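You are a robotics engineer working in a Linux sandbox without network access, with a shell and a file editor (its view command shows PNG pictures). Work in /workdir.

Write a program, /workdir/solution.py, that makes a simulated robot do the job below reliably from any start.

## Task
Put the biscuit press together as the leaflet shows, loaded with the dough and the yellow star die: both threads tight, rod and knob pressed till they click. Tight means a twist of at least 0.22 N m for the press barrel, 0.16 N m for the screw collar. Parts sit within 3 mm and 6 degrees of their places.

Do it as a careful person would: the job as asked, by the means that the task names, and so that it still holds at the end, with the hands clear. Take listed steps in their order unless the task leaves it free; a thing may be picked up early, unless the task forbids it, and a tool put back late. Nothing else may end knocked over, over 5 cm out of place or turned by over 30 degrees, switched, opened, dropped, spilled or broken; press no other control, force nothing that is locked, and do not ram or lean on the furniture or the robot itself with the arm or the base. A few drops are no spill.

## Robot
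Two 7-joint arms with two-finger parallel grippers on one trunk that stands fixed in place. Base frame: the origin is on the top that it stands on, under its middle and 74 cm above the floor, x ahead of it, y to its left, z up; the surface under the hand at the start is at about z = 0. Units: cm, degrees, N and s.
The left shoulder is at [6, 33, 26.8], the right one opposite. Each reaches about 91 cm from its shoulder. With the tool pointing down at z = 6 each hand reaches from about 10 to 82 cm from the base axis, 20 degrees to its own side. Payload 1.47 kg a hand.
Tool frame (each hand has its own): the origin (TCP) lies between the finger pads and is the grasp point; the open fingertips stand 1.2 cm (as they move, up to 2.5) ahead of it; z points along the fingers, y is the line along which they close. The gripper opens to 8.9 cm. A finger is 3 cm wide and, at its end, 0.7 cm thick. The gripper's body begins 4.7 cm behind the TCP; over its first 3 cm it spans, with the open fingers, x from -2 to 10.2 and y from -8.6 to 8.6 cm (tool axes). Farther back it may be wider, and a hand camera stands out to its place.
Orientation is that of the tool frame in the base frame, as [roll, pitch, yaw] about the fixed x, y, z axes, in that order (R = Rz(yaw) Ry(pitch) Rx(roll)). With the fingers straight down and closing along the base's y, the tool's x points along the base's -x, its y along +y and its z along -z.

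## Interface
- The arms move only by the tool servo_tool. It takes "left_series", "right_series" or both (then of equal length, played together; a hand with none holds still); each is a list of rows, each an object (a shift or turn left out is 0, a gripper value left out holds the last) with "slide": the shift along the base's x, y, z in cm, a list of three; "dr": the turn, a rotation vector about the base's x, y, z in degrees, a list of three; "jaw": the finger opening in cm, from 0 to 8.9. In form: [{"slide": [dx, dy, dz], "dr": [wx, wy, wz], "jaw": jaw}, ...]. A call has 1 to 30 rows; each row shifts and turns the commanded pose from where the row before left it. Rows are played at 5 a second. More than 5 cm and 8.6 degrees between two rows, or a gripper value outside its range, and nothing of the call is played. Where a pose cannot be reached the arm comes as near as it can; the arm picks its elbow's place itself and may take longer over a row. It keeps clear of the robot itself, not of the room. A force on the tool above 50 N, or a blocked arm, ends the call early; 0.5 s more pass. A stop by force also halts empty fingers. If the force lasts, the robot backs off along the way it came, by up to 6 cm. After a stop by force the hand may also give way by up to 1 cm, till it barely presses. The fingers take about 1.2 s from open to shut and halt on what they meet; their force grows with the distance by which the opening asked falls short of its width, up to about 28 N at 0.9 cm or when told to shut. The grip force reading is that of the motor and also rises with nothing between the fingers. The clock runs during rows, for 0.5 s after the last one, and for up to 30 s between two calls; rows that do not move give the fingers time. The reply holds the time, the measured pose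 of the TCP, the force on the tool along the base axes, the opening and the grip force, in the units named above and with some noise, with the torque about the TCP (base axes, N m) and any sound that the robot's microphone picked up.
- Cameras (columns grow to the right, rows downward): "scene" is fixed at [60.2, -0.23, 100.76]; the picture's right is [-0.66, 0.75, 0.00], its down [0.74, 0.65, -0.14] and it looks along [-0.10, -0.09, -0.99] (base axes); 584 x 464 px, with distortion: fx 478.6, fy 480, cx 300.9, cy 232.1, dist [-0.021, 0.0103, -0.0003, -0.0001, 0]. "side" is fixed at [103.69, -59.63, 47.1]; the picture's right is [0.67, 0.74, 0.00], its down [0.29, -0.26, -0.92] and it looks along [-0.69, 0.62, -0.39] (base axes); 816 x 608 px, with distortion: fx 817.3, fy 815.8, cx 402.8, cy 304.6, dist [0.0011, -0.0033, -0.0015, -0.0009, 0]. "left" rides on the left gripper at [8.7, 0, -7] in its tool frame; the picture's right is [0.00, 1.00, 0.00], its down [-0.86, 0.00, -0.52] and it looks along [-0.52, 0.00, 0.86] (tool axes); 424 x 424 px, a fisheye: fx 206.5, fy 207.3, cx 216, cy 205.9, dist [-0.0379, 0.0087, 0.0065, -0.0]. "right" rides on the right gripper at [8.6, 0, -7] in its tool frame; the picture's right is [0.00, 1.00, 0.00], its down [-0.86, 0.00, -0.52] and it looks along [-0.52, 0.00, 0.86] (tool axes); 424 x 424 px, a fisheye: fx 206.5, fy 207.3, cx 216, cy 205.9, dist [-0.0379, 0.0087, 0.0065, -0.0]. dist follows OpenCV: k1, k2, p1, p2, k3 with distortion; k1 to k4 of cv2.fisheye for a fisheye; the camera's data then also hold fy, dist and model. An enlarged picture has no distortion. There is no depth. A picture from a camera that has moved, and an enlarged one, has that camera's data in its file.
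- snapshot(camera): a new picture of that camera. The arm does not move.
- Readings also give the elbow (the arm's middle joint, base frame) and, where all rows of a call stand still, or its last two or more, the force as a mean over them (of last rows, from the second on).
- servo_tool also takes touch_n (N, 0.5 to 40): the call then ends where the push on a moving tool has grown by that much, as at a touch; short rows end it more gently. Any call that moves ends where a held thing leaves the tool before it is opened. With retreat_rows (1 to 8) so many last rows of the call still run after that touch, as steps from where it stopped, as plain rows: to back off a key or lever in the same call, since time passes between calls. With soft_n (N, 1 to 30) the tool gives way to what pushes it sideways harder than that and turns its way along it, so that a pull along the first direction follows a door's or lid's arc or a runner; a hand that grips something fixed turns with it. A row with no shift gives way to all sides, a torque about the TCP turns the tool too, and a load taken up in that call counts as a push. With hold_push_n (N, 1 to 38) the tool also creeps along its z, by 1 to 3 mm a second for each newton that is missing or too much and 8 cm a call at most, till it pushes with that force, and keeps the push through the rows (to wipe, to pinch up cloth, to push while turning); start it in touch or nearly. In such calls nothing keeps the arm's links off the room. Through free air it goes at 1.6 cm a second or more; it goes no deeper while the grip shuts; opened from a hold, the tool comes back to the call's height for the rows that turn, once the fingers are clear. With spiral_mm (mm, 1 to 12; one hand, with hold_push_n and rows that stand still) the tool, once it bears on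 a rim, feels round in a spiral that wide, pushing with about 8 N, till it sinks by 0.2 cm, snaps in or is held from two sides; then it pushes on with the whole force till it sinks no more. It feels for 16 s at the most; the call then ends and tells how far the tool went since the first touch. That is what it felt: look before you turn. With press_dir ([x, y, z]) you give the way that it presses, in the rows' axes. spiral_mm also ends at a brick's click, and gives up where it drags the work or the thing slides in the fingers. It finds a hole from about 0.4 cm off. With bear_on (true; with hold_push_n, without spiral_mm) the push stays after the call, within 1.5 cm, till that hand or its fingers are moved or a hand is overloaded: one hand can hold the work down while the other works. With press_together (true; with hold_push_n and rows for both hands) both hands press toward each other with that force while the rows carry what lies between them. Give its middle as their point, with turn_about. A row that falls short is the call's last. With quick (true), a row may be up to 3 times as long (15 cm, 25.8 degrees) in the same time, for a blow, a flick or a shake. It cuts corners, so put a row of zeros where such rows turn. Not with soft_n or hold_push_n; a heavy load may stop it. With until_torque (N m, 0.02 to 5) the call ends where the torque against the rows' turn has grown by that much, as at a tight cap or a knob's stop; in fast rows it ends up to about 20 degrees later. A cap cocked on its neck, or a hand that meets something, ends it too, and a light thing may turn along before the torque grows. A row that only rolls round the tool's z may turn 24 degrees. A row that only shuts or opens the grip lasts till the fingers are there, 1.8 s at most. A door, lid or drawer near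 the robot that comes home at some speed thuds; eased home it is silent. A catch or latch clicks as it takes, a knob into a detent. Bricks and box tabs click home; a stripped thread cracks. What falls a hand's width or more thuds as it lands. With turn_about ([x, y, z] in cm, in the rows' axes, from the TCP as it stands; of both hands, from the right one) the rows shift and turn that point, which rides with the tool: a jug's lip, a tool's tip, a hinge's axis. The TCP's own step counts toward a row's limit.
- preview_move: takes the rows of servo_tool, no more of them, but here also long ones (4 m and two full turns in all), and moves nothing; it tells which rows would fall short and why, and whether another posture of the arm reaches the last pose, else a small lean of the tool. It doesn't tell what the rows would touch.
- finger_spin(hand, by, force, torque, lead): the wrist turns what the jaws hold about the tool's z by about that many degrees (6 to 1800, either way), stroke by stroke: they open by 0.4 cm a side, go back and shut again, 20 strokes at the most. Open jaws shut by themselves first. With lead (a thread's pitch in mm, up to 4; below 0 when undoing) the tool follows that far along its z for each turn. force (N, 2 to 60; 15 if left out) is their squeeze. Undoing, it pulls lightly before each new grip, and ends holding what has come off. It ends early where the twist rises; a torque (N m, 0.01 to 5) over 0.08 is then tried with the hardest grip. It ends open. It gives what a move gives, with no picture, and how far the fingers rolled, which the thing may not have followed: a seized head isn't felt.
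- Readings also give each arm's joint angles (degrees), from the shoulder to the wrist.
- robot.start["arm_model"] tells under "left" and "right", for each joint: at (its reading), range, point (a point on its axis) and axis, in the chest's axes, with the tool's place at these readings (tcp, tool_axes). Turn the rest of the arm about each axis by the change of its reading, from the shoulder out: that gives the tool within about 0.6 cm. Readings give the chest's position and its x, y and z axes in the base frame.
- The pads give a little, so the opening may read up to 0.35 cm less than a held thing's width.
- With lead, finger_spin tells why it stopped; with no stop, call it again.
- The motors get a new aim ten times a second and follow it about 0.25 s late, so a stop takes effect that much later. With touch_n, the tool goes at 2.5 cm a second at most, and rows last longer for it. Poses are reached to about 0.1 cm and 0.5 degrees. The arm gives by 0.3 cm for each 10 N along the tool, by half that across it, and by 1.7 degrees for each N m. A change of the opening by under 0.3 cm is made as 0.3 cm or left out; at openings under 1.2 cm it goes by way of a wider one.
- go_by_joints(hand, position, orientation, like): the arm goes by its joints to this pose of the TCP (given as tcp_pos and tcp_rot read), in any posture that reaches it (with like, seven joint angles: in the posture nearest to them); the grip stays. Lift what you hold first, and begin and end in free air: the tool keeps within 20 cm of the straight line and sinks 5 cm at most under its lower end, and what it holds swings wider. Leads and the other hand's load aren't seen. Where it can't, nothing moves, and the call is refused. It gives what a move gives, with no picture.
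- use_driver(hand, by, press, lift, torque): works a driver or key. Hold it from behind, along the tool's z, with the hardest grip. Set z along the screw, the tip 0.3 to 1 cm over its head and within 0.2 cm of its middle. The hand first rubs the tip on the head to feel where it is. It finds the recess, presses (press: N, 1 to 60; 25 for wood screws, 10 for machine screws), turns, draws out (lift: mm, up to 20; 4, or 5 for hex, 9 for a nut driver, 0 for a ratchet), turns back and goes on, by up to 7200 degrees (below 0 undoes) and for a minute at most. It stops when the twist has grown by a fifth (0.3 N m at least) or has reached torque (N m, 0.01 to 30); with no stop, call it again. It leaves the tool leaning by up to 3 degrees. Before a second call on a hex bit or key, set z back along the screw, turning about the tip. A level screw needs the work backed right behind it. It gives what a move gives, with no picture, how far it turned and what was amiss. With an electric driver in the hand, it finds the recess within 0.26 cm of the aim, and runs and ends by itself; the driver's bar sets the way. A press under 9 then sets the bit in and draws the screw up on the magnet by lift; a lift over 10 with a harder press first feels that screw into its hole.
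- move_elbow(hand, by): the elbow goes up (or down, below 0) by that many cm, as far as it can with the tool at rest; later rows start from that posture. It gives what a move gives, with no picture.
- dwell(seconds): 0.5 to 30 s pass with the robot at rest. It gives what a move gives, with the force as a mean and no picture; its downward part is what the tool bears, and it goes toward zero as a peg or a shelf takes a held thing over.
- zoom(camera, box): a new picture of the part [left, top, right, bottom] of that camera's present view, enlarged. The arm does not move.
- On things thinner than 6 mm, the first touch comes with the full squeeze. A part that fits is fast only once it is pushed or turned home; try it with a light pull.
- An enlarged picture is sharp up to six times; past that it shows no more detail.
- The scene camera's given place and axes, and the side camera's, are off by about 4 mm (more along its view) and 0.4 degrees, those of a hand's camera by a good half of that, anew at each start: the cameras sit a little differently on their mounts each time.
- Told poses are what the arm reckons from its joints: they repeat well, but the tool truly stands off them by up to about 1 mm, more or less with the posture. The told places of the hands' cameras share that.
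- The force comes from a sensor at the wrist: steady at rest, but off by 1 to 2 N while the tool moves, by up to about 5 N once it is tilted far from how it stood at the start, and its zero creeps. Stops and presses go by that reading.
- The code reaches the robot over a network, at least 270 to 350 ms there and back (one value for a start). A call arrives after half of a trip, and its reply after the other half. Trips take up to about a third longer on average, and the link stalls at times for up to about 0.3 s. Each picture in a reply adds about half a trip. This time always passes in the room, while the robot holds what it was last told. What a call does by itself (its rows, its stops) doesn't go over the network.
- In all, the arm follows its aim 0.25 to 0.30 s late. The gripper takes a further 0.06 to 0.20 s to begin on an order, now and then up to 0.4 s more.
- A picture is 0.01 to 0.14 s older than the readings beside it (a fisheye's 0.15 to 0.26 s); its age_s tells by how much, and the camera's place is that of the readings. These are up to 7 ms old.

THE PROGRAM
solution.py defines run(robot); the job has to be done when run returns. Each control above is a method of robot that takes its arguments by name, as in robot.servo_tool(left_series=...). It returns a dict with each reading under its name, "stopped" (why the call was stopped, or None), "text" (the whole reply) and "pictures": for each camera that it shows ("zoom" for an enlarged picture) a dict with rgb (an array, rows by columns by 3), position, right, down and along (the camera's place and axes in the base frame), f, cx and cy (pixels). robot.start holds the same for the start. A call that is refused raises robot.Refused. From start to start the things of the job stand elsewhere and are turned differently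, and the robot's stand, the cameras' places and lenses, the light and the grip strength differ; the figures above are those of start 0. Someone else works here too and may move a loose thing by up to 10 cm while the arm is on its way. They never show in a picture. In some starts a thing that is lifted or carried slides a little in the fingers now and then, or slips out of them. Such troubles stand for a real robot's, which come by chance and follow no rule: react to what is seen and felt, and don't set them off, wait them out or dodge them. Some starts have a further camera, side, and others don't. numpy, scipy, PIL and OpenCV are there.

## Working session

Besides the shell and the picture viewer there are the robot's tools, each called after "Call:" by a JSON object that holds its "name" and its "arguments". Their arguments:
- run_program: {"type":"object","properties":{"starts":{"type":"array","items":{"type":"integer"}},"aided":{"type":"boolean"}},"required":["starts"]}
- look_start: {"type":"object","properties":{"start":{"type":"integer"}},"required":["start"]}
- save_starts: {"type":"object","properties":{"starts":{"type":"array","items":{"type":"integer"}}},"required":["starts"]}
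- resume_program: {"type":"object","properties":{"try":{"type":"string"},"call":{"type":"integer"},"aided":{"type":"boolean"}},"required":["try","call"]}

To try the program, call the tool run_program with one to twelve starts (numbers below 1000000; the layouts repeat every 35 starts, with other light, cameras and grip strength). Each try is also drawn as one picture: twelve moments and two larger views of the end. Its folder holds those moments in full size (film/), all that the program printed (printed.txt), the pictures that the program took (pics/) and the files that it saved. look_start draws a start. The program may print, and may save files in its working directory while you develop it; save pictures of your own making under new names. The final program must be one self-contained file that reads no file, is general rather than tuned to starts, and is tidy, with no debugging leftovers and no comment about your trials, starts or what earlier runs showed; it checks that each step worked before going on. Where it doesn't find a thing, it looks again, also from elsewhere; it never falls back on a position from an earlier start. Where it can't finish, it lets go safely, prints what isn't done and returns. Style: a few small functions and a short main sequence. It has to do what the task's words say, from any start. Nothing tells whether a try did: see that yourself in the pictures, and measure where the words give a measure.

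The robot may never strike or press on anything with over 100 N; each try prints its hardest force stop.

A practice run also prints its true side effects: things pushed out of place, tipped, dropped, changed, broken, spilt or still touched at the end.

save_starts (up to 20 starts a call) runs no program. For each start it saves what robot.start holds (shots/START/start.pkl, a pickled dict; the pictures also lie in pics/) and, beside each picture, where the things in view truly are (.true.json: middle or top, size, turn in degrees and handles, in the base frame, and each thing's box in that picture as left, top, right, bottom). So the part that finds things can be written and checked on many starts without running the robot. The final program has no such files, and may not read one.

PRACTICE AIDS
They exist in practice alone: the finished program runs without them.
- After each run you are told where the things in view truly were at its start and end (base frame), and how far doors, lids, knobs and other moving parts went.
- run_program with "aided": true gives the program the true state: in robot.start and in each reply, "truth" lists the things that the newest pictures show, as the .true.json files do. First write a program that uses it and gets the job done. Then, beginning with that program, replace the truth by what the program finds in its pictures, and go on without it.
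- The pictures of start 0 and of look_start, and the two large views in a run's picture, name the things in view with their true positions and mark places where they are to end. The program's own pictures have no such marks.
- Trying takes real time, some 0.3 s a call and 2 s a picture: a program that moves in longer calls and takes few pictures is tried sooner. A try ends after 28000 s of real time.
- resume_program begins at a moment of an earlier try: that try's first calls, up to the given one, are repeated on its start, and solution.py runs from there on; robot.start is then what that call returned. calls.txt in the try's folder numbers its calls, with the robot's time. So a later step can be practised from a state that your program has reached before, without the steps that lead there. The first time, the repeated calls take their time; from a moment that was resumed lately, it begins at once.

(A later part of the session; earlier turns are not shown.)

```bash
cd /workdir && cat p3_arm.py
```

```text
# ---------------------------------------------------------------- the robot

SIDE = {"left": 1, "right": -1}
OTHER = {"left": "right", "right": "left"}
WIDE = 8.9
CHANCE = np.random.default_rng(0)               # so that a second attempt need not repeat the first
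PAD = 1.55                                      # half a finger's width
TIP_CORNER = np.array([1.4, 5.3, 1.11])         # an open fingertip's outer corner on the camera's side


def fingertip(jaw):
    """How far the fingertips stand ahead of the TCP at that opening."""
    return np.sqrt(5.47 ** 2 - (jaw / 2 - .95) ** 2) - 3


def gripper(pose, jaw):
    """The gripper as boxes; the first six are its fingers."""
    y, z = jaw / 2, fingertip(jaw)
    boxes = [Box((-PAD, s * (y + a), z - b), (PAD, s * (y + c), z - d)) for s in (-1, 1)
             for a, b, c, d in ((0, 4.4, .7, 0), (.7, 4.4, 1.3, 1.1), (0, 6.5, 2.8, 3.6))]
    boxes += [Box((-2, -y - 4.4, -9), (2.8, y + 4.4, -4.6)), Box((-3.8, -4.5, -15), (3.8, 4.5, -8.5)),
              Box((-5.5, -1.6, -12.3), (-3.2, 1.6, -8.5)), Box((7.5, -1.6, -10.4), (11.1, 1.6, -6.8)),
              Box((3.7, -1, -13), (8.5, 1, -9))]
    return [Thing(box, pose) for box in boxes]


@cache
def gripper_points(jaw):
    """Points all over the gripper's surface, in the tool's frame."""
    points = []
    for k, part in enumerate(gripper(np.eye(4), jaw)):
        box, step = part.shape, .8 if k < 6 else 1.3
        grid = np.array([*product(*(np.linspace(a, b, 2 + int((b - a) / step)) for a, b in zip(box.low, box.high)))])
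        points.append(grid[box.distance(grid) > -1e-6])
    return np.vstack(points)


def clearance(points, things, radii=0.0):
    """The least gap between balls at the points and the things, as far as it is under 4 cm."""
    gaps = [4.0]
    for thing in things:
        near = np.linalg.norm(points - thing.middle, axis=1) - radii < thing.shape.reach + 4
        if near.any():
            gaps.append((thing.distance(points[near]) - (radii + 0 * near)[near]).min())
    return min(gaps)


def camera_pose(picture):
    return frame(picture["position"], picture["along"], picture["right"])


def camera_slip(picture, pose):
    """How far a hand's camera sits off its told place, in the tool's frame, by where it shows the open fingertips."""
    camera, planes, gaps = np.linalg.inv(pose) @ camera_pose(picture), [], []
    lens = np.array([[picture["f"], 0, picture["cx"]], [0, picture["fy"], picture["cy"]], [0, 0, 1]])
    shade = np.log(picture["rgb"].max(2) + np.float32(4))
    pattern = np.pad(np.zeros((16, 16), np.float32), (0, 8), constant_values=1)     # a dark corner, bright beyond
    for side in ([1, 1, 1], [1, -1, 1]):
        points = (TIP_CORNER + np.tensordot(np.mgrid[-2:1.7:.04, -2.2:1.9:.04], [Y, Z], (0, 0))) * side
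        pixels, _ = cv2.fisheye.projectPoints(to_local(camera, points), 0 * Z, 0 * Z, lens, np.array(picture["dist"]))
        scores = cv2.matchTemplate(cv2.remap(shade, np.float32(pixels), None, cv2.INTER_LINEAR), pattern, cv2.TM_CCOEFF)
        sight = unit(points[16:, 16:][np.unravel_index(scores.argmax(), scores.shape)] - camera[:3, 3])
        planes.append(np.eye(3) - np.outer(sight, sight))
        gaps.append(planes[-1] @ (TIP_CORNER * side - camera[:3, 3]))
    slip = np.linalg.solve(sum(planes), sum(gaps))
    return slip * (np.linalg.norm(slip) < 1.3)  # more than that, and something else was taken for a finger


class Arm:
    """One arm's kinematics and bulk."""

    def __init__(self, start, hand):
        model, self.side = start["arm_model"][hand], SIDE[hand]
        chest = np.vstack([np.c_[np.transpose(start["chest axes"]), start["chest position"]], [0, 0, 0, 1]])
        self.zero, (self.low, self.high) = np.array(model["at"]), np.transpose(model["range"])
        self.points, self.axes = to_world(chest, model["point"]), np.array(model["axis"]) @ chest[:3, :3].T
        self.tool = chest @ frame(model["tcp"], model["tool_axes"][2], model["tool_axes"][0])

    def forward(self, joints):
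        """The tool's pose, and a point and the direction of each joint's axis."""
        turns = Rotation.from_rotvec(self.axes * (joints - self.zero)[:, None], degrees=True).as_matrix()
        pose, points, axes = np.eye(4), [], []
        for point, axis, rotation in zip(self.points, self.axes, turns):
            points.append(pose[:3, :3] @ point + pose[:3, 3])
            axes.append(pose[:3, :3] @ axis)
            pose[:3, :3] = pose[:3, :3] @ rotation
            pose[:3, 3] = points[-1] - pose[:3, :3] @ point
        return pose @ self.tool, np.array(points), np.array(axes)

    def inverse(self, goal, joints):
        """Joints that reach the goal with the third left as it is, or None."""
        joints = np.array(joints, float)
        for _ in range(20):
            pose, points, axes = self.forward(joints)
            error = np.r_[(goal - pose)[:3, 3] / 30, np.radians(turn_between(pose, goal))]
            if abs(error).max() < .002:
                joints[::2] = (joints[::2] + 180) % 360 - 180
                return joints if (joints > self.low + 8).all() and (joints < self.high - 8).all() else None
            slopes = np.vstack([np.cross(axes, pose[:3, 3] - points).T / 30, axes.T]) * [1, 1, 0, 1, 1, 1, 1]
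            step = slopes.T @ np.linalg.solve(slopes @ slopes.T + 1e-4 * np.eye(6), error)
            joints += np.degrees(step) * min(1, .6 / abs(step).max())
        return None

    def postures(self, goal):
        """Joints that reach the goal with room to spare, the easiest first."""
        wrist = to_world(goal, -27 * Z) - self.points[1]
        bearing = np.degrees(np.arctan2(wrist[1], wrist[0])) * self.axes[0, 2]
        elbows = (0, -30, 30, -15, 15) if np.linalg.norm(wrist) < 73 else ()
        for elbow, (roll, spin) in product(elbows, ((0, 0), (-90, 0), (90, 0), (-90, 140), (90, -140))):
            joints = self.inverse(goal, [bearing, 0, elbow, 110, roll, 70, spin])
            if joints is not None and self.at_ease(joints):
                yield joints

    @staticmethod
    def at_ease(joints):
        return (abs(joints - [40, 0, 0, 97, 0, 86, 0]) < [85, 70, 90, 73, 135, 76, 161]).all()

    def balls(self, joints):
        """Centres and radii of balls that cover the links."""
        pose, p, a = self.forward(joints)
        inner, outer = -7 * self.side * a[1], 8 * self.side * a[5]
        links = [(p[1], p[2], 5.5), (p[3] - 6 * a[3], p[3] + 6 * a[3], 5.5), (p[3], p[5], 5.5), (p[5], p[6], 5),
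                 (p[6] - 8 * pose[:3, 2], to_world(pose, -18 * Z), 4.8),
                 (p[1] + inner, p[1] + inner + 14 * unit(p[2] - p[1]), 4.7),
                 (p[5] + outer, p[5] + outer + 16 * unit(p[3] - p[5]), 4)]
        return (np.vstack([np.linspace(start, end, 8) for start, end, _ in links]),
                np.repeat([radius for *_, radius in links], 8))


class Rig:
    """The robot with its newest readings, and what it knows of the things round it."""

    def __init__(self, robot):
        self.robot, self.reading, self.cameras = robot, robot.start, robot.start["pictures"]
        self.arms = {hand: Arm(robot.start, hand) for hand in SIDE}
        self.tints = {camera: table_tint(picture["rgb"]) for camera, picture in self.cameras.items()}
        self.mounts = {hand: np.linalg.inv(self.pose(hand)) @ camera_pose(self.cameras[hand]) for hand in SIDE}
        self.slips = {hand: camera_slip(self.cameras[hand], self.pose(hand)) for hand in SIDE}
        self.drift = np.zeros(3)                # how far the scene camera stands off its told place
        self.floors = [Thing(Box((-50, -90, -9), (90, 90, 0)), np.eye(4))]
        self.fixtures, self.wall = [], 46.0
        self.things = {}                        # what is loose on the table, by name
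        self.held = {}                          # for a hand, the name of its part and the part in the tool's frame
        self.sounds = ""
        self.setbacks = 0                       # in the present step
        self.built = {"ring": 0.0}              # the parts of the press and their heights

    def call(self, control, **arguments):
        try:
            reply = getattr(self.robot, control)(**arguments)
        except self.robot.Refused as refusal:
            raise Setback(f"{control} was refused: {refusal}") from None
        if "left_tcp_pos" in reply:
            self.reading = reply
        self.sounds += str(reply.get("heard") or "")
        for hand in list(self.held):
            gone = f"({hand} hand): the held thing left" in str(reply.get("stopped"))
            firm = self.held[hand][0] != "dough"   # the dough is held too lightly for that warning to be trusted
            if gone and firm or self.jaw(hand) < .5 or self.read(hand, "grip_force") < .5:
                raise Setback(f"the {self.held.pop(hand)[0]} slipped from the fingers")
        return reply

    def read(self, hand, name):
        return np.array(self.reading[f"{hand}_{name}"])

    def pose(self, hand):
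        rotation = Rotation.from_euler("xyz", self.read(hand, "tcp_rot"), degrees=True).as_matrix()
        return frame(self.read(hand, "tcp_pos"), rotation[:, 2], rotation[:, 0])

    def jaw(self, hand):
        return round(float(self.read(hand, "opening")), 1)

    def load(self, hand):
        return self.held[hand][1].moved(self.pose(hand))

    def tool(self, hand):
        """The gripper and what it holds."""
        return gripper(self.pose(hand), self.jaw(hand)) + ([self.load(hand)] if hand in self.held else [])

    def tool_points(self, hand):
        """Points all over the gripper and what it holds, in the tool's frame."""
        load = [outline(self.held[hand][1])] if hand in self.held else []
        return np.vstack([gripper_points(self.jaw(hand)), *load])

    def loose(self, without):
        return [thing for name, thing in self.things.items() if name not in without]

    def look(self, camera, points, margin, without=(), slack=(.03, .03)):
        """An enlarged picture of the points and what lies within the margin round them."""
        data, points = self.cameras[camera], np.atleast_2d(points)
        local = to_local(self.pose(camera) @ self.mounts[camera] if camera in SIDE else camera_pose(data), points)
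        off = np.linalg.norm(local[:, :2], axis=1) + 1e-6
        spread = np.arctan2(off, local[:, 2]) / off if camera in SIDE else 1 / local[:, 2]
        pixels = data["f"] * spread[:, None] * local[:, :2] + [data["cx"], data["cy"]]
        border = data["f"] * margin / np.linalg.norm(local, axis=1)[:, None]
        low, high, size = (pixels - border).min(0), (pixels + border).max(0), np.array(data["rgb"].shape[1::-1])
        half = size / 2 * np.clip(((high - low) / size).max(), 1 / 6, 1)
        centre = np.clip((low + high) / 2, half, size - half)
        picture = self.call("zoom", camera=camera, box=[*centre - half, *centre + half])["pictures"]["zoom"]
        slip = self.pose(camera)[:3, :3] @ self.slips[camera] if camera in SIDE else self.drift * (camera == "scene")
        picture = {**picture, "position": picture["position"] + slip}
        screens = self.loose(without) + self.fixtures[:1] + self.tool("left") + self.tool("right")
        return View(picture, self.tints[camera], points.mean(0), screens, slack)

    def body(self, hand, joints=None):
        joints = self.read(hand, "joint angles") if joints is None else joints
        return Thing(Balls(*self.arms[hand].balls(joints)), np.eye(4))

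    def around(self, hand, without=()):
        """All that this arm may run into."""
        return self.floors + self.fixtures + self.loose(without) + self.tool(OTHER[hand]) + [self.body(OTHER[hand])]

    def gap(self, hand, joints, things):
        """The least gap between the things and the arm with its gripper and load."""
        points = to_world(self.arms[hand].forward(joints)[0], self.tool_points(hand))
        return min(self.arm_gap(hand, joints, things), clearance(points, things))

    def arm_gap(self, hand, joints, things):
        centres, radii = self.arms[hand].balls(joints)
        return clearance(centres, things, radii)

    def posture(self, hand, poses, things):
        """Joints for the first pose from which the arm can go on through the others, or None."""
        for first in self.arms[hand].postures(poses[0]):
            joints = first
            for pose in poses:
                joints = self.arms[hand].inverse(pose, joints)
                if joints is None or not Arm.at_ease(joints) or self.arm_gap(hand, joints, things) < 1.5:
                    break
            else:
                return first
        return None

    def can_follow(self, hand, poses, things):
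        """Whether arm and gripper can go through the poses from where they are, clear of the things."""
        joints = self.read(hand, "joint angles")
        for pose in poses:
            joints = self.arms[hand].inverse(pose, joints)
            if joints is None or not Arm.at_ease(joints) or self.gap(hand, joints, things) < 1.5:
                return False
        return True

    def routes(self, hand, start, end):
        """Ways from some joints to others: over all that is loose, or straight, then round by chance."""
        arm = self.arms[hand]
        poses = [arm.forward(joints)[0] for joints in (start, end)]
        hang = max(-(self.tool_points(hand) @ pose[2, :3]).min() for pose in poses)
        safe = max([outline(thing)[:, 2].max() for thing in self.loose(())], default=12) + hang + 2
        far = np.linalg.norm((poses[1] - poses[0])[:2, 3]) > 6
        for spread, height in product([0] + [25] * 8, (safe, 0, 38, 48) if far else (0, safe, 38, 48)):
            up, down = (arm.inverse(shift(Z * (height - pose[2, 3])) @ pose, joints) if height > pose[2, 3] else joints
                        for pose, joints in zip(poses, (start, end)))
            if up is not None and down is not None:
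                via = (up + down) / 2 + CHANCE.uniform(-spread, spread, 7) * [1, 1, 1, 1, 0, 1, 0]
                if not spread or Arm.at_ease(via):
                    stops = [up, via, down] if spread else [up, down]
                    yield [start, *(stop for stop in stops if abs(stop - [start, end]).max(1).min() > 3), end]

    def route(self, hand, end):
        """Joints to pass, from the present ones to the last, on a way through free air."""
        start, things = self.read(hand, "joint angles"), self.around(hand)
        least = min(self.gap(hand, joints, things) for joints in (start, end)) - .3
        for need in (2.5, 1.0):
            for route in self.routes(hand, start, end):
                if all(self.gap(hand, joints, things) > min(need, least) for a, b in pairwise(route)
                       for joints in np.linspace(a, b, 3 + int(abs(b - a).max() / 4))[1:]):
                    return route
        raise Setback("there is no free way for the arm")

    def travel(self, hand, goal, joints=None):
        """Goes to a pose by the joints, round whatever is in the way."""
        joints = self.posture(hand, [goal], self.around(hand)) if joints is None else joints
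        if joints is None:
            raise Setback("a pose is out of reach")
        stops = [stop for a, b in pairwise(self.route(hand, joints))
                 for stop in np.linspace(a, b, 2 + int(abs(b - a).max() / 100))[1:]]
        for stop in stops:
            pose = goal if stop is stops[-1] else self.arms[hand].forward(stop)[0]
            reply = self.call("go_by_joints", hand=hand, position=list(pose[:3, 3]), like=list(stop),
                              orientation=list(Rotation.from_matrix(pose[:3, :3]).as_euler("xyz", degrees=True)))
            if reply["stopped"]:
                raise Setback(reply["stopped"])

    def station(self, hand, height=32):
        """Where the hand waits, out of the scene camera's way."""
        return frame([35, SIDE[hand] * min(38, self.wall - 15 if hand == "left" else 38), height], -Z, X)

    def park(self, hand):
        if abs(self.pose(hand) - self.station(hand)).max() > .5:
            self.travel(hand, self.station(hand))

    def follow(self, hand, poses, **options):
        """Plays a row for each pose; tells why it stopped early, if it did."""
        rows = [{"slide": list((b - a)[:3, 3]), "dr": list(turn_between(a, b))}
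                for a, b in pairwise([self.pose(hand), *poses])]
        for k in range(0, len(rows), 30):
            stopped = self.call("servo_tool", **{f"{hand}_series": rows[k:k + 30]}, **options)["stopped"]
            if stopped:
                return stopped
        return None

    def feel(self, hand, goal, pace, **options):
        """Goes straight to a pose, by that many cm a row; tells why it stopped early, if it did."""
        start = self.pose(hand)
        slide, spin = (goal - start)[:3, 3], turn_between(start, goal)
        count = 1 + int(max(np.linalg.norm(slide) / pace, np.linalg.norm(spin) / 6))
        return self.follow(hand, [shift(slide * part) @ turn(spin * part, start[:3, 3]) @ start
                                  for part in np.linspace(0, 1, count + 1)[1:]], **options)

    def move(self, hand, goal, pace=2.0, **options):
        stopped = self.feel(hand, goal, pace, **options)
        if stopped:
            raise Setback(stopped)

    def slide(self, hand, by, pace=2.0):
        self.move(hand, shift(by) @ self.pose(hand), pace)

    def back_off(self, hand, by):
        self.slide(hand, -by * self.pose(hand)[:3, 2])

    def set_jaw(self, hand, jaw):
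        self.call("servo_tool", **{f"{hand}_series": [{"jaw": float(min(jaw, WIDE))}, {}, {}, {}]})

    def let_go(self, hand):
        del self.held[hand]
        self.set_jaw(hand, self.jaw(hand) + 2.4)

    def wrench(self, hand):
        """The force on the resting tool, and the torque about its TCP."""
        self.call("dwell", seconds=.5)
        return np.array([self.read(hand, "ft_force"), self.read(hand, "moment")])
```

```bash
cd /workdir && sed -n 1,400p p4_job.py
```

```text
# ---------------------------------------------------------------- finding things

SURE = {"spring": .62, "rod": .6, "dough": .65, "press": .7}    # the least match that tells a thing from others
MIDDLE = np.array([42.0, 0, 0])
SLIDING = (2, 2, .01, .01, .01, .01)            # how loosely a thing is fitted that can only have slid on the table


def find_fixtures(rig):
    """The leaflet and the two boards; where one camera does not show them all, the next is asked."""
    leaflets, boards = [], []
    for camera in sorted(rig.cameras, key=["scene", "side", "left", "right"].index):
        view = rig.look(camera, MIDDLE, 100)
        leaflets = leaflets or [thing for thing in find_flat("leaflet", view) if thing.score > .45]
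        for board in find_flat("board", view):
            if board.score > .45 and all(np.linalg.norm(board.foot - other.foot) > 15 for other in boards):
                boards.append(board)
        if leaflets and len(boards) > 1:
            return leaflets[0], boards[:2]
    raise Setback("the leaflet and the two boards were not all found")


def map_room(rig, view):
    """Notes what stays put: the leaflet on its stand, the boards with their fittings, and the wall."""
    leaflet, boards = find_fixtures(rig)
    board = max(boards, key=lambda thing: thing.foot[1]).pose
    rig.wall = max(rig.wall, view.at_height(view.table_top(), 0)[:, 1].max())
    rig.floors += [Thing(Box((-12.8, -9.8, -1), (12.8, 9.8, 1)), thing.pose) for thing in boards]
    rig.fixtures = [leaflet, Thing(Box((-20, -21, 0), (-5, 21, 1)), leaflet.pose @ turn(-60.5 * Y)),
                    Thing(Box((-50, rig.wall, 0), (90, 99, 150)), np.eye(4)),
                    Thing(SHAPES["peg"], board @ shift([-8, -4, 1])),
                    Thing(SHAPES["socket"], board @ shift([-8, 5, 1]))]
    rig.things["rod"] = Thing(STANDING_ROD, rig.fixtures[-1].pose)


def floor_under(rig, points):
    """The height of the table or board under each point."""
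    points = np.atleast_2d(points) * [1, 1, 0] + Z / 2
    return (np.min([floor.distance(points) for floor in rig.floors], axis=0) < -.3).astype(int)


def settle(rig, name, thing, eye):
    """The thing moved along the line of sight till it rests on the table or a board; a die may lie higher."""
    ends = [thing.foot, 2 * thing.middle - thing.foot]
    if name in ("spring", "rod") and abs(thing.axis[2]) < .5 and np.ptp(floor_under(rig, ends)) == 0:
        thing = thing.moved(swing(thing.axis, thing.axis * [1, 1, 0], thing.middle))
    flat_die = "die" in name and angle(thing.axis, Z) < 9
    if flat_die:
        thing = thing.moved(swing(thing.axis, Z, thing.middle))
    points, sight = outline(thing, .3), thing.middle - eye
    lowest = points[:, 2].min()
    level = floor_under(rig, points[points[:, 2] < lowest + .3].mean(0))[0]
    on_peg = any(np.linalg.norm((peg.foot - thing.middle)[:2]) < 1.8 for peg in rig.fixtures[5:])
    if flat_die and lowest > (.9 if on_peg else 1.5):
        tops = [outline(other)[:, 2].max() for other in rig.loose([name])
                if np.linalg.norm((other.middle - thing.middle)[:2]) < other.shape.radius]
        level = max([2 * level, *(top for top in tops if abs(top - lowest) < 1.2)])
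    return thing.moved(shift(sight / sight[2] * (level - lowest)))


def mark(thing):
    return to_world(thing.pose, thing.shape.mark)


def find(rig, name, shape, camera, view):
    """Looks closely at the thing's last place and at each patch of its colour; gives the thing or None."""
    places, found = [mark(rig.things[name])] if name in rig.things else [], []
    patches = blobs(view, shape, 6, rig.loose([name]) + view.screens + [rig.body(hand) for hand in SIDE])
    poses = [pose for tilt in RESTS.get(name, (0,))[:2] for pose in rest_poses(name, shape, tilt)]
    rough = sorted((search(poses, view, point, 2.5) for point in patches), key=score, reverse=True)
    for point in places + [mark(thing) for thing in rough[:3] if thing.score > .35]:
        close = rig.look(camera, point, 2 * shape.reach + 2, [name])
        found.append(settle(rig, name, recognise(name, shape, [close], point), close.eye))
        if found[-1].score > SURE.get(name, .76) + .05:
            break
    return max((thing for thing in found if thing.score > SURE.get(name, .76)), key=score, default=None)


def find_from_elsewhere(rig, name, shape):
    """Goes over the table with the hands' cameras."""
    for hand in SIDE:
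        for x, y in ((42, 34), (56, 34), (56, 12), (42, 12)):
            point = np.array([x, SIDE[hand] * y, 0])
            rig.travel(hand, frame([x, np.clip(point[1], -50, rig.wall - 15), 32], -Z, X))
            thing = find(rig, name, shape, hand, rig.look(hand, point, 17, [name]))
            if thing:
                break
        rig.park(hand)
        if thing:
            return thing
    raise Setback(f"the {name} was not found")


def true_up(rig):
    """Learns how far the scene camera is off, from where the hands' cameras see the press."""
    press = rig.things["press"]
    seen = [fit(press, [rig.look(hand, outline(press), 4, ["press"])], SLIDING, 2.5) for hand in SIDE]
    offsets = [thing.foot - press.foot for thing in seen if thing.score > .6]
    rig.drift = np.mean(offsets or [np.zeros(3)], axis=0)
    rig.things = {name: thing.moved(shift(rig.drift)) for name, thing in rig.things.items()}
    rig.floors = [thing.moved(shift(rig.drift)) for thing in rig.floors]
    rig.fixtures = [thing.moved(shift(rig.drift)) for thing in rig.fixtures]


def survey(rig, *needed):
    """Brings the map of the table up to date, and makes sure of the things that are needed next."""
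    for hand in SIDE:
        rig.park(hand)
    first = not rig.fixtures
    view = rig.look("scene", MIDDLE, 100, list(rig.things))
    if first:
        map_room(rig, view)
        view.screens = view.screens + rig.fixtures[:1]
    taken = [*rig.built, *(name for name, _ in rig.held.values())]
    shapes = {name: SHAPES[name] for name in [*PARTS, "blue die", "pink die"] if name not in taken}
    for name, shape in {"press": stack(rig.built), **shapes}.items():
        known = rig.things.get(name)
        if name in needed or known is None or view.match(known, .8).score < .55:
            thing = find(rig, name, shape, "scene", view)
            if thing or name in needed:
                rig.things[name] = thing or find_from_elsewhere(rig, name, shape)
    if first:
        dies = [thing for name, thing in rig.things.items() if "die" in name]
        rig.fixtures += [Thing(SHAPES["peg"], shift(die.foot * [1, 1, 0])) for die in dies]
        true_up(rig)


# ---------------------------------------------------------------- taking a part

# width, tip: what the fingers close on at the part's top, and how high on it their tips then stand.
# girth, low: the same for the middle of a grip that leaves the top free for the other hand.
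# meets, drop, seat: the height of its foot as it first meets the press, as it is let go, and as it then sits.
# shows: the least match that it gives when it is in the press.
Part = namedtuple("Part", "width tip girth low meets drop seat shows")
PARTS = {
    "die": Part(5.0, -.2, 5.0, .35, 4.4, 3.4, 1.4, .4),
    "barrel": Part(5.0, 8.5, 5.0, 4.0, 3.4, 2.85, 2.85, .55),
    "dough": Part(4.1, 4.6, 4.1, 1.5, 12.6, 8.0, 2.1, .3),
    "piston": Part(2.0, 2.4, 4.3, .6, 12.6, 10.2, 8.3, .45),
    "rod": Part(1.0, 3.9, 1.0, 1.5, 12.2, 10.35, 10.35, .3),
    "collar": Part(5.8, .8, 5.8, .9, 19.45, 13.5, 11.95, .55),
    "spring": Part(1.9, 3.5, 1.9, 1.2, 20.85, 13.7, 13.7, .5),
    "knob": Part(4.0, 1.4, 4.0, 2.1, 20.85, 19.6, 19.6, .55),
}
EITHER_WAY_UP, CLICKS = ("die", "dough", "spring"), ("rod", "knob")
SLACK = 2.6                                     # how much wider than a part the fingers come at it
# overlap: how far the part reaches in between the fingers; opening: how wide they are on the way in.
Grip = namedtuple("Grip", "cost thing pose width overlap opening")


def grip_pose(thing, height, azimuth, lean, depth, width):
    """The tool with its tips that far past a point on the axis; it leans to its camera's side."""
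    return (frame(thing.foot, thing.axis, Z + .01 * X) @ turn(azimuth * Z) @ shift(height * Z) @ turn(lean * Y)
            @ frame((fingertip(width) - depth) * Z, -Z, X))


def backed(pose, by):
    return pose @ shift(-by * Z)


def top_grips(name, thing, leans=(0,), rises=(0,)):
    part = PARTS[name]
    return [Grip(abs(lean) / 10 + 6 * rise, thing, grip_pose(thing, part.tip + rise, azimuth, lean, 0, part.width),
                 part.width, SHAPES[name].height - part.tip, part.width + SLACK)
            for azimuth, lean, rise in product(range(0, 360, 15), leans, rises)]


def side_grips(name, thing):
    """Grips from above across a lying or upturned part, best those that leave its top free."""
    part, shape, grips = PARTS[name], SHAPES[name], []
    heights = [part.low, *np.arange(2, shape.height - 1.7, 2.2)]
    for azimuth, lean, sign in product(range(0, 360, 15), (70, 90, 110, 130, 155, 180), (1, -1)):
        pose = grip_pose(thing, 0, azimuth, sign * lean, 0, part.girth)
        for height, depth, corner in product(heights, (1.1, .7, .4), (0, .8)) if pose[2, 2] < -.7 else ():
            cost = 5 - depth + corner + .8 * abs(height - part.low) + lean / 100 + (lean < 90)
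            if corner == 0 or abs(pose[2, 0]) > .25:
                placed = shift(height * thing.axis) @ pose @ shift([corner * np.sign(pose[2, 0]), 0, depth])
                grips.append(Grip(cost, thing, placed, part.girth, depth + shape.radius, part.girth + SLACK))
    return grips


def room(rig, grip, things):
    """How much room the gripper has as it comes in open and then shuts."""
    wide = gripper_points(min(grip.opening, WIDE))
    points = to_world(grip.pose, np.vstack([gripper_points(grip.width), wide, wide[::3] - 3 * Z, wide[::3] - 7 * Z]))
    over = clearance(points, rig.floors)
    return min(clearance(points, things), max(6 * over, over), 1.5)


def effort(rig, hand, pose):
    """How awkward the pose is for that hand; after setbacks, chance has a greater say."""
    turning, across = turn_between(rig.pose(hand), pose), backed(pose, 25)[1, 3] - 25 * SIDE[hand]
    return np.linalg.norm(turning) / 150 + abs(across) / 60 + CHANCE.uniform(0, .05 + .5 * rig.setbacks)


def easiest(rig, hands, grips, without, stand_off):
    """The best of the grips that a hand can reach, with that hand and its joints at the stand-off.

    A cramped grip is the last resort: for a look from afar, and more and more after setbacks.
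    """
    things, least, best = rig.fixtures + rig.loose(without), np.inf, None
    need = .1 - .1 * rig.setbacks - (stand_off > 3)
    options = [(grip.cost + effort(rig, hand, grip.pose), hand, grip) for grip in grips for hand in hands]
    for cost, hand, grip in sorted(options, key=lambda option: option[0]):
        gap = room(rig, grip, things) if cost + .6 < least else need
        cost += 1 / (gap + .1) if gap > .1 else 25 * (1 - gap)
        if gap > need and cost < least:
            way = [backed(grip.pose, grip.overlap + stand_off), grip.pose]
            joints = rig.posture(hand, way, rig.around(hand, without))
            if joints is not None:
                least, best = cost, (hand, grip, joints)
    if best is None:
        raise Setback("there is no room for a grip")
    return best


def grips_on_table(name, thing):
    ways = [thing] + [end_for_end(thing)] * (name in EITHER_WAY_UP)
    choice = {"rises": (0, .33)} if name == "die" else {"leans": (0, 20, -20)}
    return [grip._replace(cost=grip.cost + angle(grip.pose[:3, 2], -Z) / 60 + narrower, opening=grip.opening - narrower)
            for way in ways for grip in top_grips(name, way, **choice) + side_grips(name, way)
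            for narrower in (0, 1.4) if grip.pose[2, 2] < -.7]


def in_jaws(rig, hand, thing):
    """The thing in the tool's frame, as the shut fingers centre it."""
    thing = thing.moved(np.linalg.inv(rig.pose(hand)))
    return thing.moved(shift(-thing.middle[1] * Y) @ swing(thing.axis, thing.axis * [1, 0, 1], thing.middle))


def refit(thing, views):
    """A held part as the views show it: near where it should be, unless it has clearly slid."""
    if thing.shape is SHAPES["rod"]:            # too faint to be told from its background when searched for widely
        return fit(thing, views, (.2, .2, .01, .01, .01, .01), .3)
    return max(fit(thing, views, (.5, .5, 1, 5, 5, 5), .4), fit(thing, views, (1, 1, 1, 9, 9, 9), 1.5),
               key=lambda found: found.score - .12 * np.linalg.norm(found.middle - thing.middle))


def close_on(rig, hand, name, grip):
    rig.feel(hand, grip.pose, .4, touch_n=6)
    if np.linalg.norm((grip.pose - rig.pose(hand))[:3, 3]) > .4:
        raise Setback(f"the fingers were stopped short of the {name}")
    for jaw in (grip.width + .4, grip.width - .6) if name == "dough" else (0,):
        rig.set_jaw(hand, jaw)
    rig.call("dwell", seconds=1)
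    if not grip.width - .8 < rig.jaw(hand) < grip.width + .4:
        raise Setback(f"the fingers missed the {name}")
    rig.held[hand] = name, in_jaws(rig, hand, Thing(SHAPES[name], grip.thing.pose))


def pick_up(rig, name):
    """Takes a part from the table, looking at it twice on the way in."""
    hands, views = list(SIDE), []
    for stand_off in (13, 4, 3):
        hand, grip, joints = easiest(rig, hands, grips_on_table(name, rig.things[name]), [name], stand_off)
        hands = [hand]
        if abs(rig.jaw(hand) - min(grip.opening, WIDE)) > .4:
            rig.set_jaw(hand, grip.opening)
        rig.travel(hand, backed(grip.pose, grip.overlap + stand_off), joints)
        if len(views) < 2:
            views.append(rig.look(hand, outline(grip.thing), 2.5, [name]))
            thing = recognise(name, SHAPES[name], views, mark(grip.thing))
            if thing.score < SURE.get(name, .76) - .12:
                raise Setback(f"the {name} is no longer where it was")
            rig.things[name] = settle(rig, name, thing, views[-1].eye)
    close_on(rig, hand, name, grip)
    del rig.things[name]
    rig.slide(hand, 9 * Z, 1.0)


def put_down(rig, hand):
    """Sets what the hand holds on a free, even stretch of the table or a board."""
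    (name, load), things, places = rig.held[hand], rig.fixtures + rig.loose(()), []
    for azimuth in range(0, 360, 45):
        pose = frame(0 * Z, -Z, heading(azimuth))
        axis = load.moved(pose).axis
        pose = swing(axis, axis * (Z if abs(axis[2]) > .85 else 1 - Z), 0 * Z) @ pose
        points = outline(load.moved(pose))
        lowest = min(points[:, 2].min(), to_world(pose, gripper_points(rig.jaw(hand)))[:, 2].min() - .2)
        for spot in product(range(38, 59, 4), range(-32, 33, 4), [-lowest]):
            floor = floor_under(rig, points * [1.3, 1.3, 1] + spot)
            gap, place = clearance(points + spot, things, 4), shift(spot + floor[0] * Z) @ pose
            if np.ptp(floor) == 0 and gap > -3:
                places.append(Grip(-gap, load.moved(place), place, rig.jaw(hand), 3, rig.jaw(hand) + 2.4))
    _, place, joints = easiest(rig, [hand], places, (), 3)
    rig.travel(hand, backed(place.pose, 6), joints)
    rig.feel(hand, shift(-.1 * Z) @ place.pose, .2, touch_n=3)
    rig.let_go(hand)
    rig.things[name] = place.thing
    rig.back_off(hand, 10)


def takers_grips(rig, giver, name):
    """The three best grips on the top of a held part that keep clear of the holding fingers."""
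    given, grips = rig.pose(giver), []
    for grip in top_grips(name, rig.load(giver)):
        gap = clearance(to_world(grip.pose, gripper_points(grip.width)), gripper(given, rig.jaw(giver)))
        cost = -20 * min(gap, .2) - abs(grip.pose[:3, 1] @ given[:3, 1]) - .1 * grip.pose[:3, 0] @ given[:3, 2]
        grips += [grip._replace(cost=cost)] * bool(gap > -.2)
    return sorted(grips, key=lambda grip: grip.cost)[:3]


def meeting(rig, giver, name):
    """Where the giver can hold its part out: the other hand's grip, the motion there and joints for both."""
    taker, given = OTHER[giver], rig.pose(giver)
    things = rig.floors + rig.fixtures + rig.loose(())
    for grip, z, roll, x, yaw in product(takers_grips(rig, giver, name), (24, 30, 36), (0, 30, -30, 90, -90, 180),
                                         (48, 55), (0, 20, -20)):
        towards, away = -given[:3, 2], -grip.pose[:3, 2]
        now = frame(grip.thing.middle, towards - away, towards + away + .01 * given[:3, 0])
        motion = frame([x, 0, z], heading(90 * SIDE[giver] + yaw), Z) @ turn(roll * Z) @ np.linalg.inv(now)
        poses = {giver: [motion @ given, backed(motion @ given, 9)],
                 taker: [backed(motion @ grip.pose, grip.overlap + 10), motion @ grip.pose]}
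        if all(clearance(to_world(pose, gripper_points(WIDE)), things) > 3 for way in poses.values() for pose in way):
            joints = {hand: rig.posture(hand, way, things) for hand, way in poses.items()}
            if all(found is not None for found in joints.values()):
                return grip, motion, joints
    put_down(rig, giver)
    raise Setback(f"the {name} had to be set down for a better grip")


def hand_over(rig, giver, name):
    """Passes a part that lay on its side or on its head to the other hand, which takes it by the top."""
    taker, (grip, motion, joints) = OTHER[giver], meeting(rig, giver, name)
    rig.travel(giver, motion @ rig.pose(giver), joints[giver])
    rig.set_jaw(taker, grip.opening)
    rig.travel(taker, backed(motion @ grip.pose, grip.overlap + 10), joints[taker])
    views = []
    for stand_off in (3.5, 2.5):
        thing = rig.load(giver)
        views.append(rig.look(taker, outline(thing), 2))
        thing = refit(thing, views)
        if thing.score < SURE.get(name, .76) - .3:
            raise Setback(f"the {name} is not seen in the fingers")
        rig.held[giver] = name, in_jaws(rig, giver, thing)
        thing = rig.load(giver)
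        pose = frame(thing.foot + thing.axis * (PARTS[name].tip + fingertip(grip.width)), -thing.axis,
                     (motion @ grip.pose)[:3, 0])
        rig.move(taker, backed(pose, grip.overlap + stand_off))
    close_on(rig, taker, name, grip._replace(thing=thing, pose=pose))
    rig.let_go(giver)
    rig.back_off(giver, 9)
    rig.park(giver)


def fetch(rig, name):
    """Gets the part into a hand, held by its top; tells which hand that is."""
    if not rig.held:
        pick_up(rig, name)
    (hand, (_, thing)), = rig.held.items()
    if angle(thing.axis, -Z) < 40:
        return hand
    hand_over(rig, hand, name)
    return OTHER[hand]


# ---------------------------------------------------------------- putting a part in

def watch(rig, hand, point, rises=(30, 42)):
    """Brings a hand's camera to where it sees the point from the side; tells from which azimuth."""
    things = rig.around(hand)
    for distance, rise, azimuth in product((32, 27), rises, np.array([90, 70, 110, 50]) * SIDE[hand]):
        pose = frame(0 * Z, -heading(azimuth, 68 - rise), heading(azimuth))
        pose = shift(point + distance * heading(azimuth, 90 - rise) - (pose @ rig.mounts[hand])[:3, 3]) @ pose
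        joints = rig.posture(hand, [pose], things)
        if joints is not None and rig.gap(hand, joints, things) > 3:
            rig.set_jaw(hand, WIDE)
            rig.travel(hand, pose, joints)
            return azimuth
    raise Setback("there is no place from which to watch the press")


def sight(rig, hand, name, near):
    """The press and the part held over it, as the cameras see them."""
    press, thing = rig.things["press"], rig.load(hand)
    points = np.vstack([outline(press), outline(thing)])
    points = points[abs(points[:, 2] - press.shape.height + 1) < (9 if near else 30)]
    if name == "rod":                           # it shows only against the piston, so heights are taken as known
        views, loose = [rig.look(hand, points, 1.5, ["press"])], SLIDING
    else:                                       # the working hand's view is trusted only sideways
        views = [rig.look(hand, points, 1.5, ["press"], (.03, 1)), rig.look(OTHER[hand], points, 2, ["press"])]
        loose = (2, 2, 1, .5, .5, .5)
    press, thing = fit(press, views, loose, .6 if near else 2), refit(thing, views)
    if press.score < .5 or thing.score < SURE.get(name, .76) - .33:
        raise Setback(f"the {name} is not seen over the press")
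    return press, in_jaws(rig, hand, thing).moved(rig.pose(hand)) if name == "rod" else thing


def over_press(rig, hand, azimuth=None):
    """The tool's pose that holds its part upright, a little over the press."""
    press, thing, pose = rig.things["press"], rig.load(hand), rig.pose(hand)
    if azimuth is not None:
        upright = frame(0 * Z, -Z, heading(azimuth)) @ np.linalg.inv(pose)
        thing, pose = thing.moved(upright), upright @ pose
    lean = swing(thing.axis, Z, thing.foot) if angle(thing.axis, Z) > 2 else np.eye(4)
    return shift(press.foot + (press.shape.height + 2) * Z - thing.foot) @ lean @ pose


def line_up(rig, hand, name):
```

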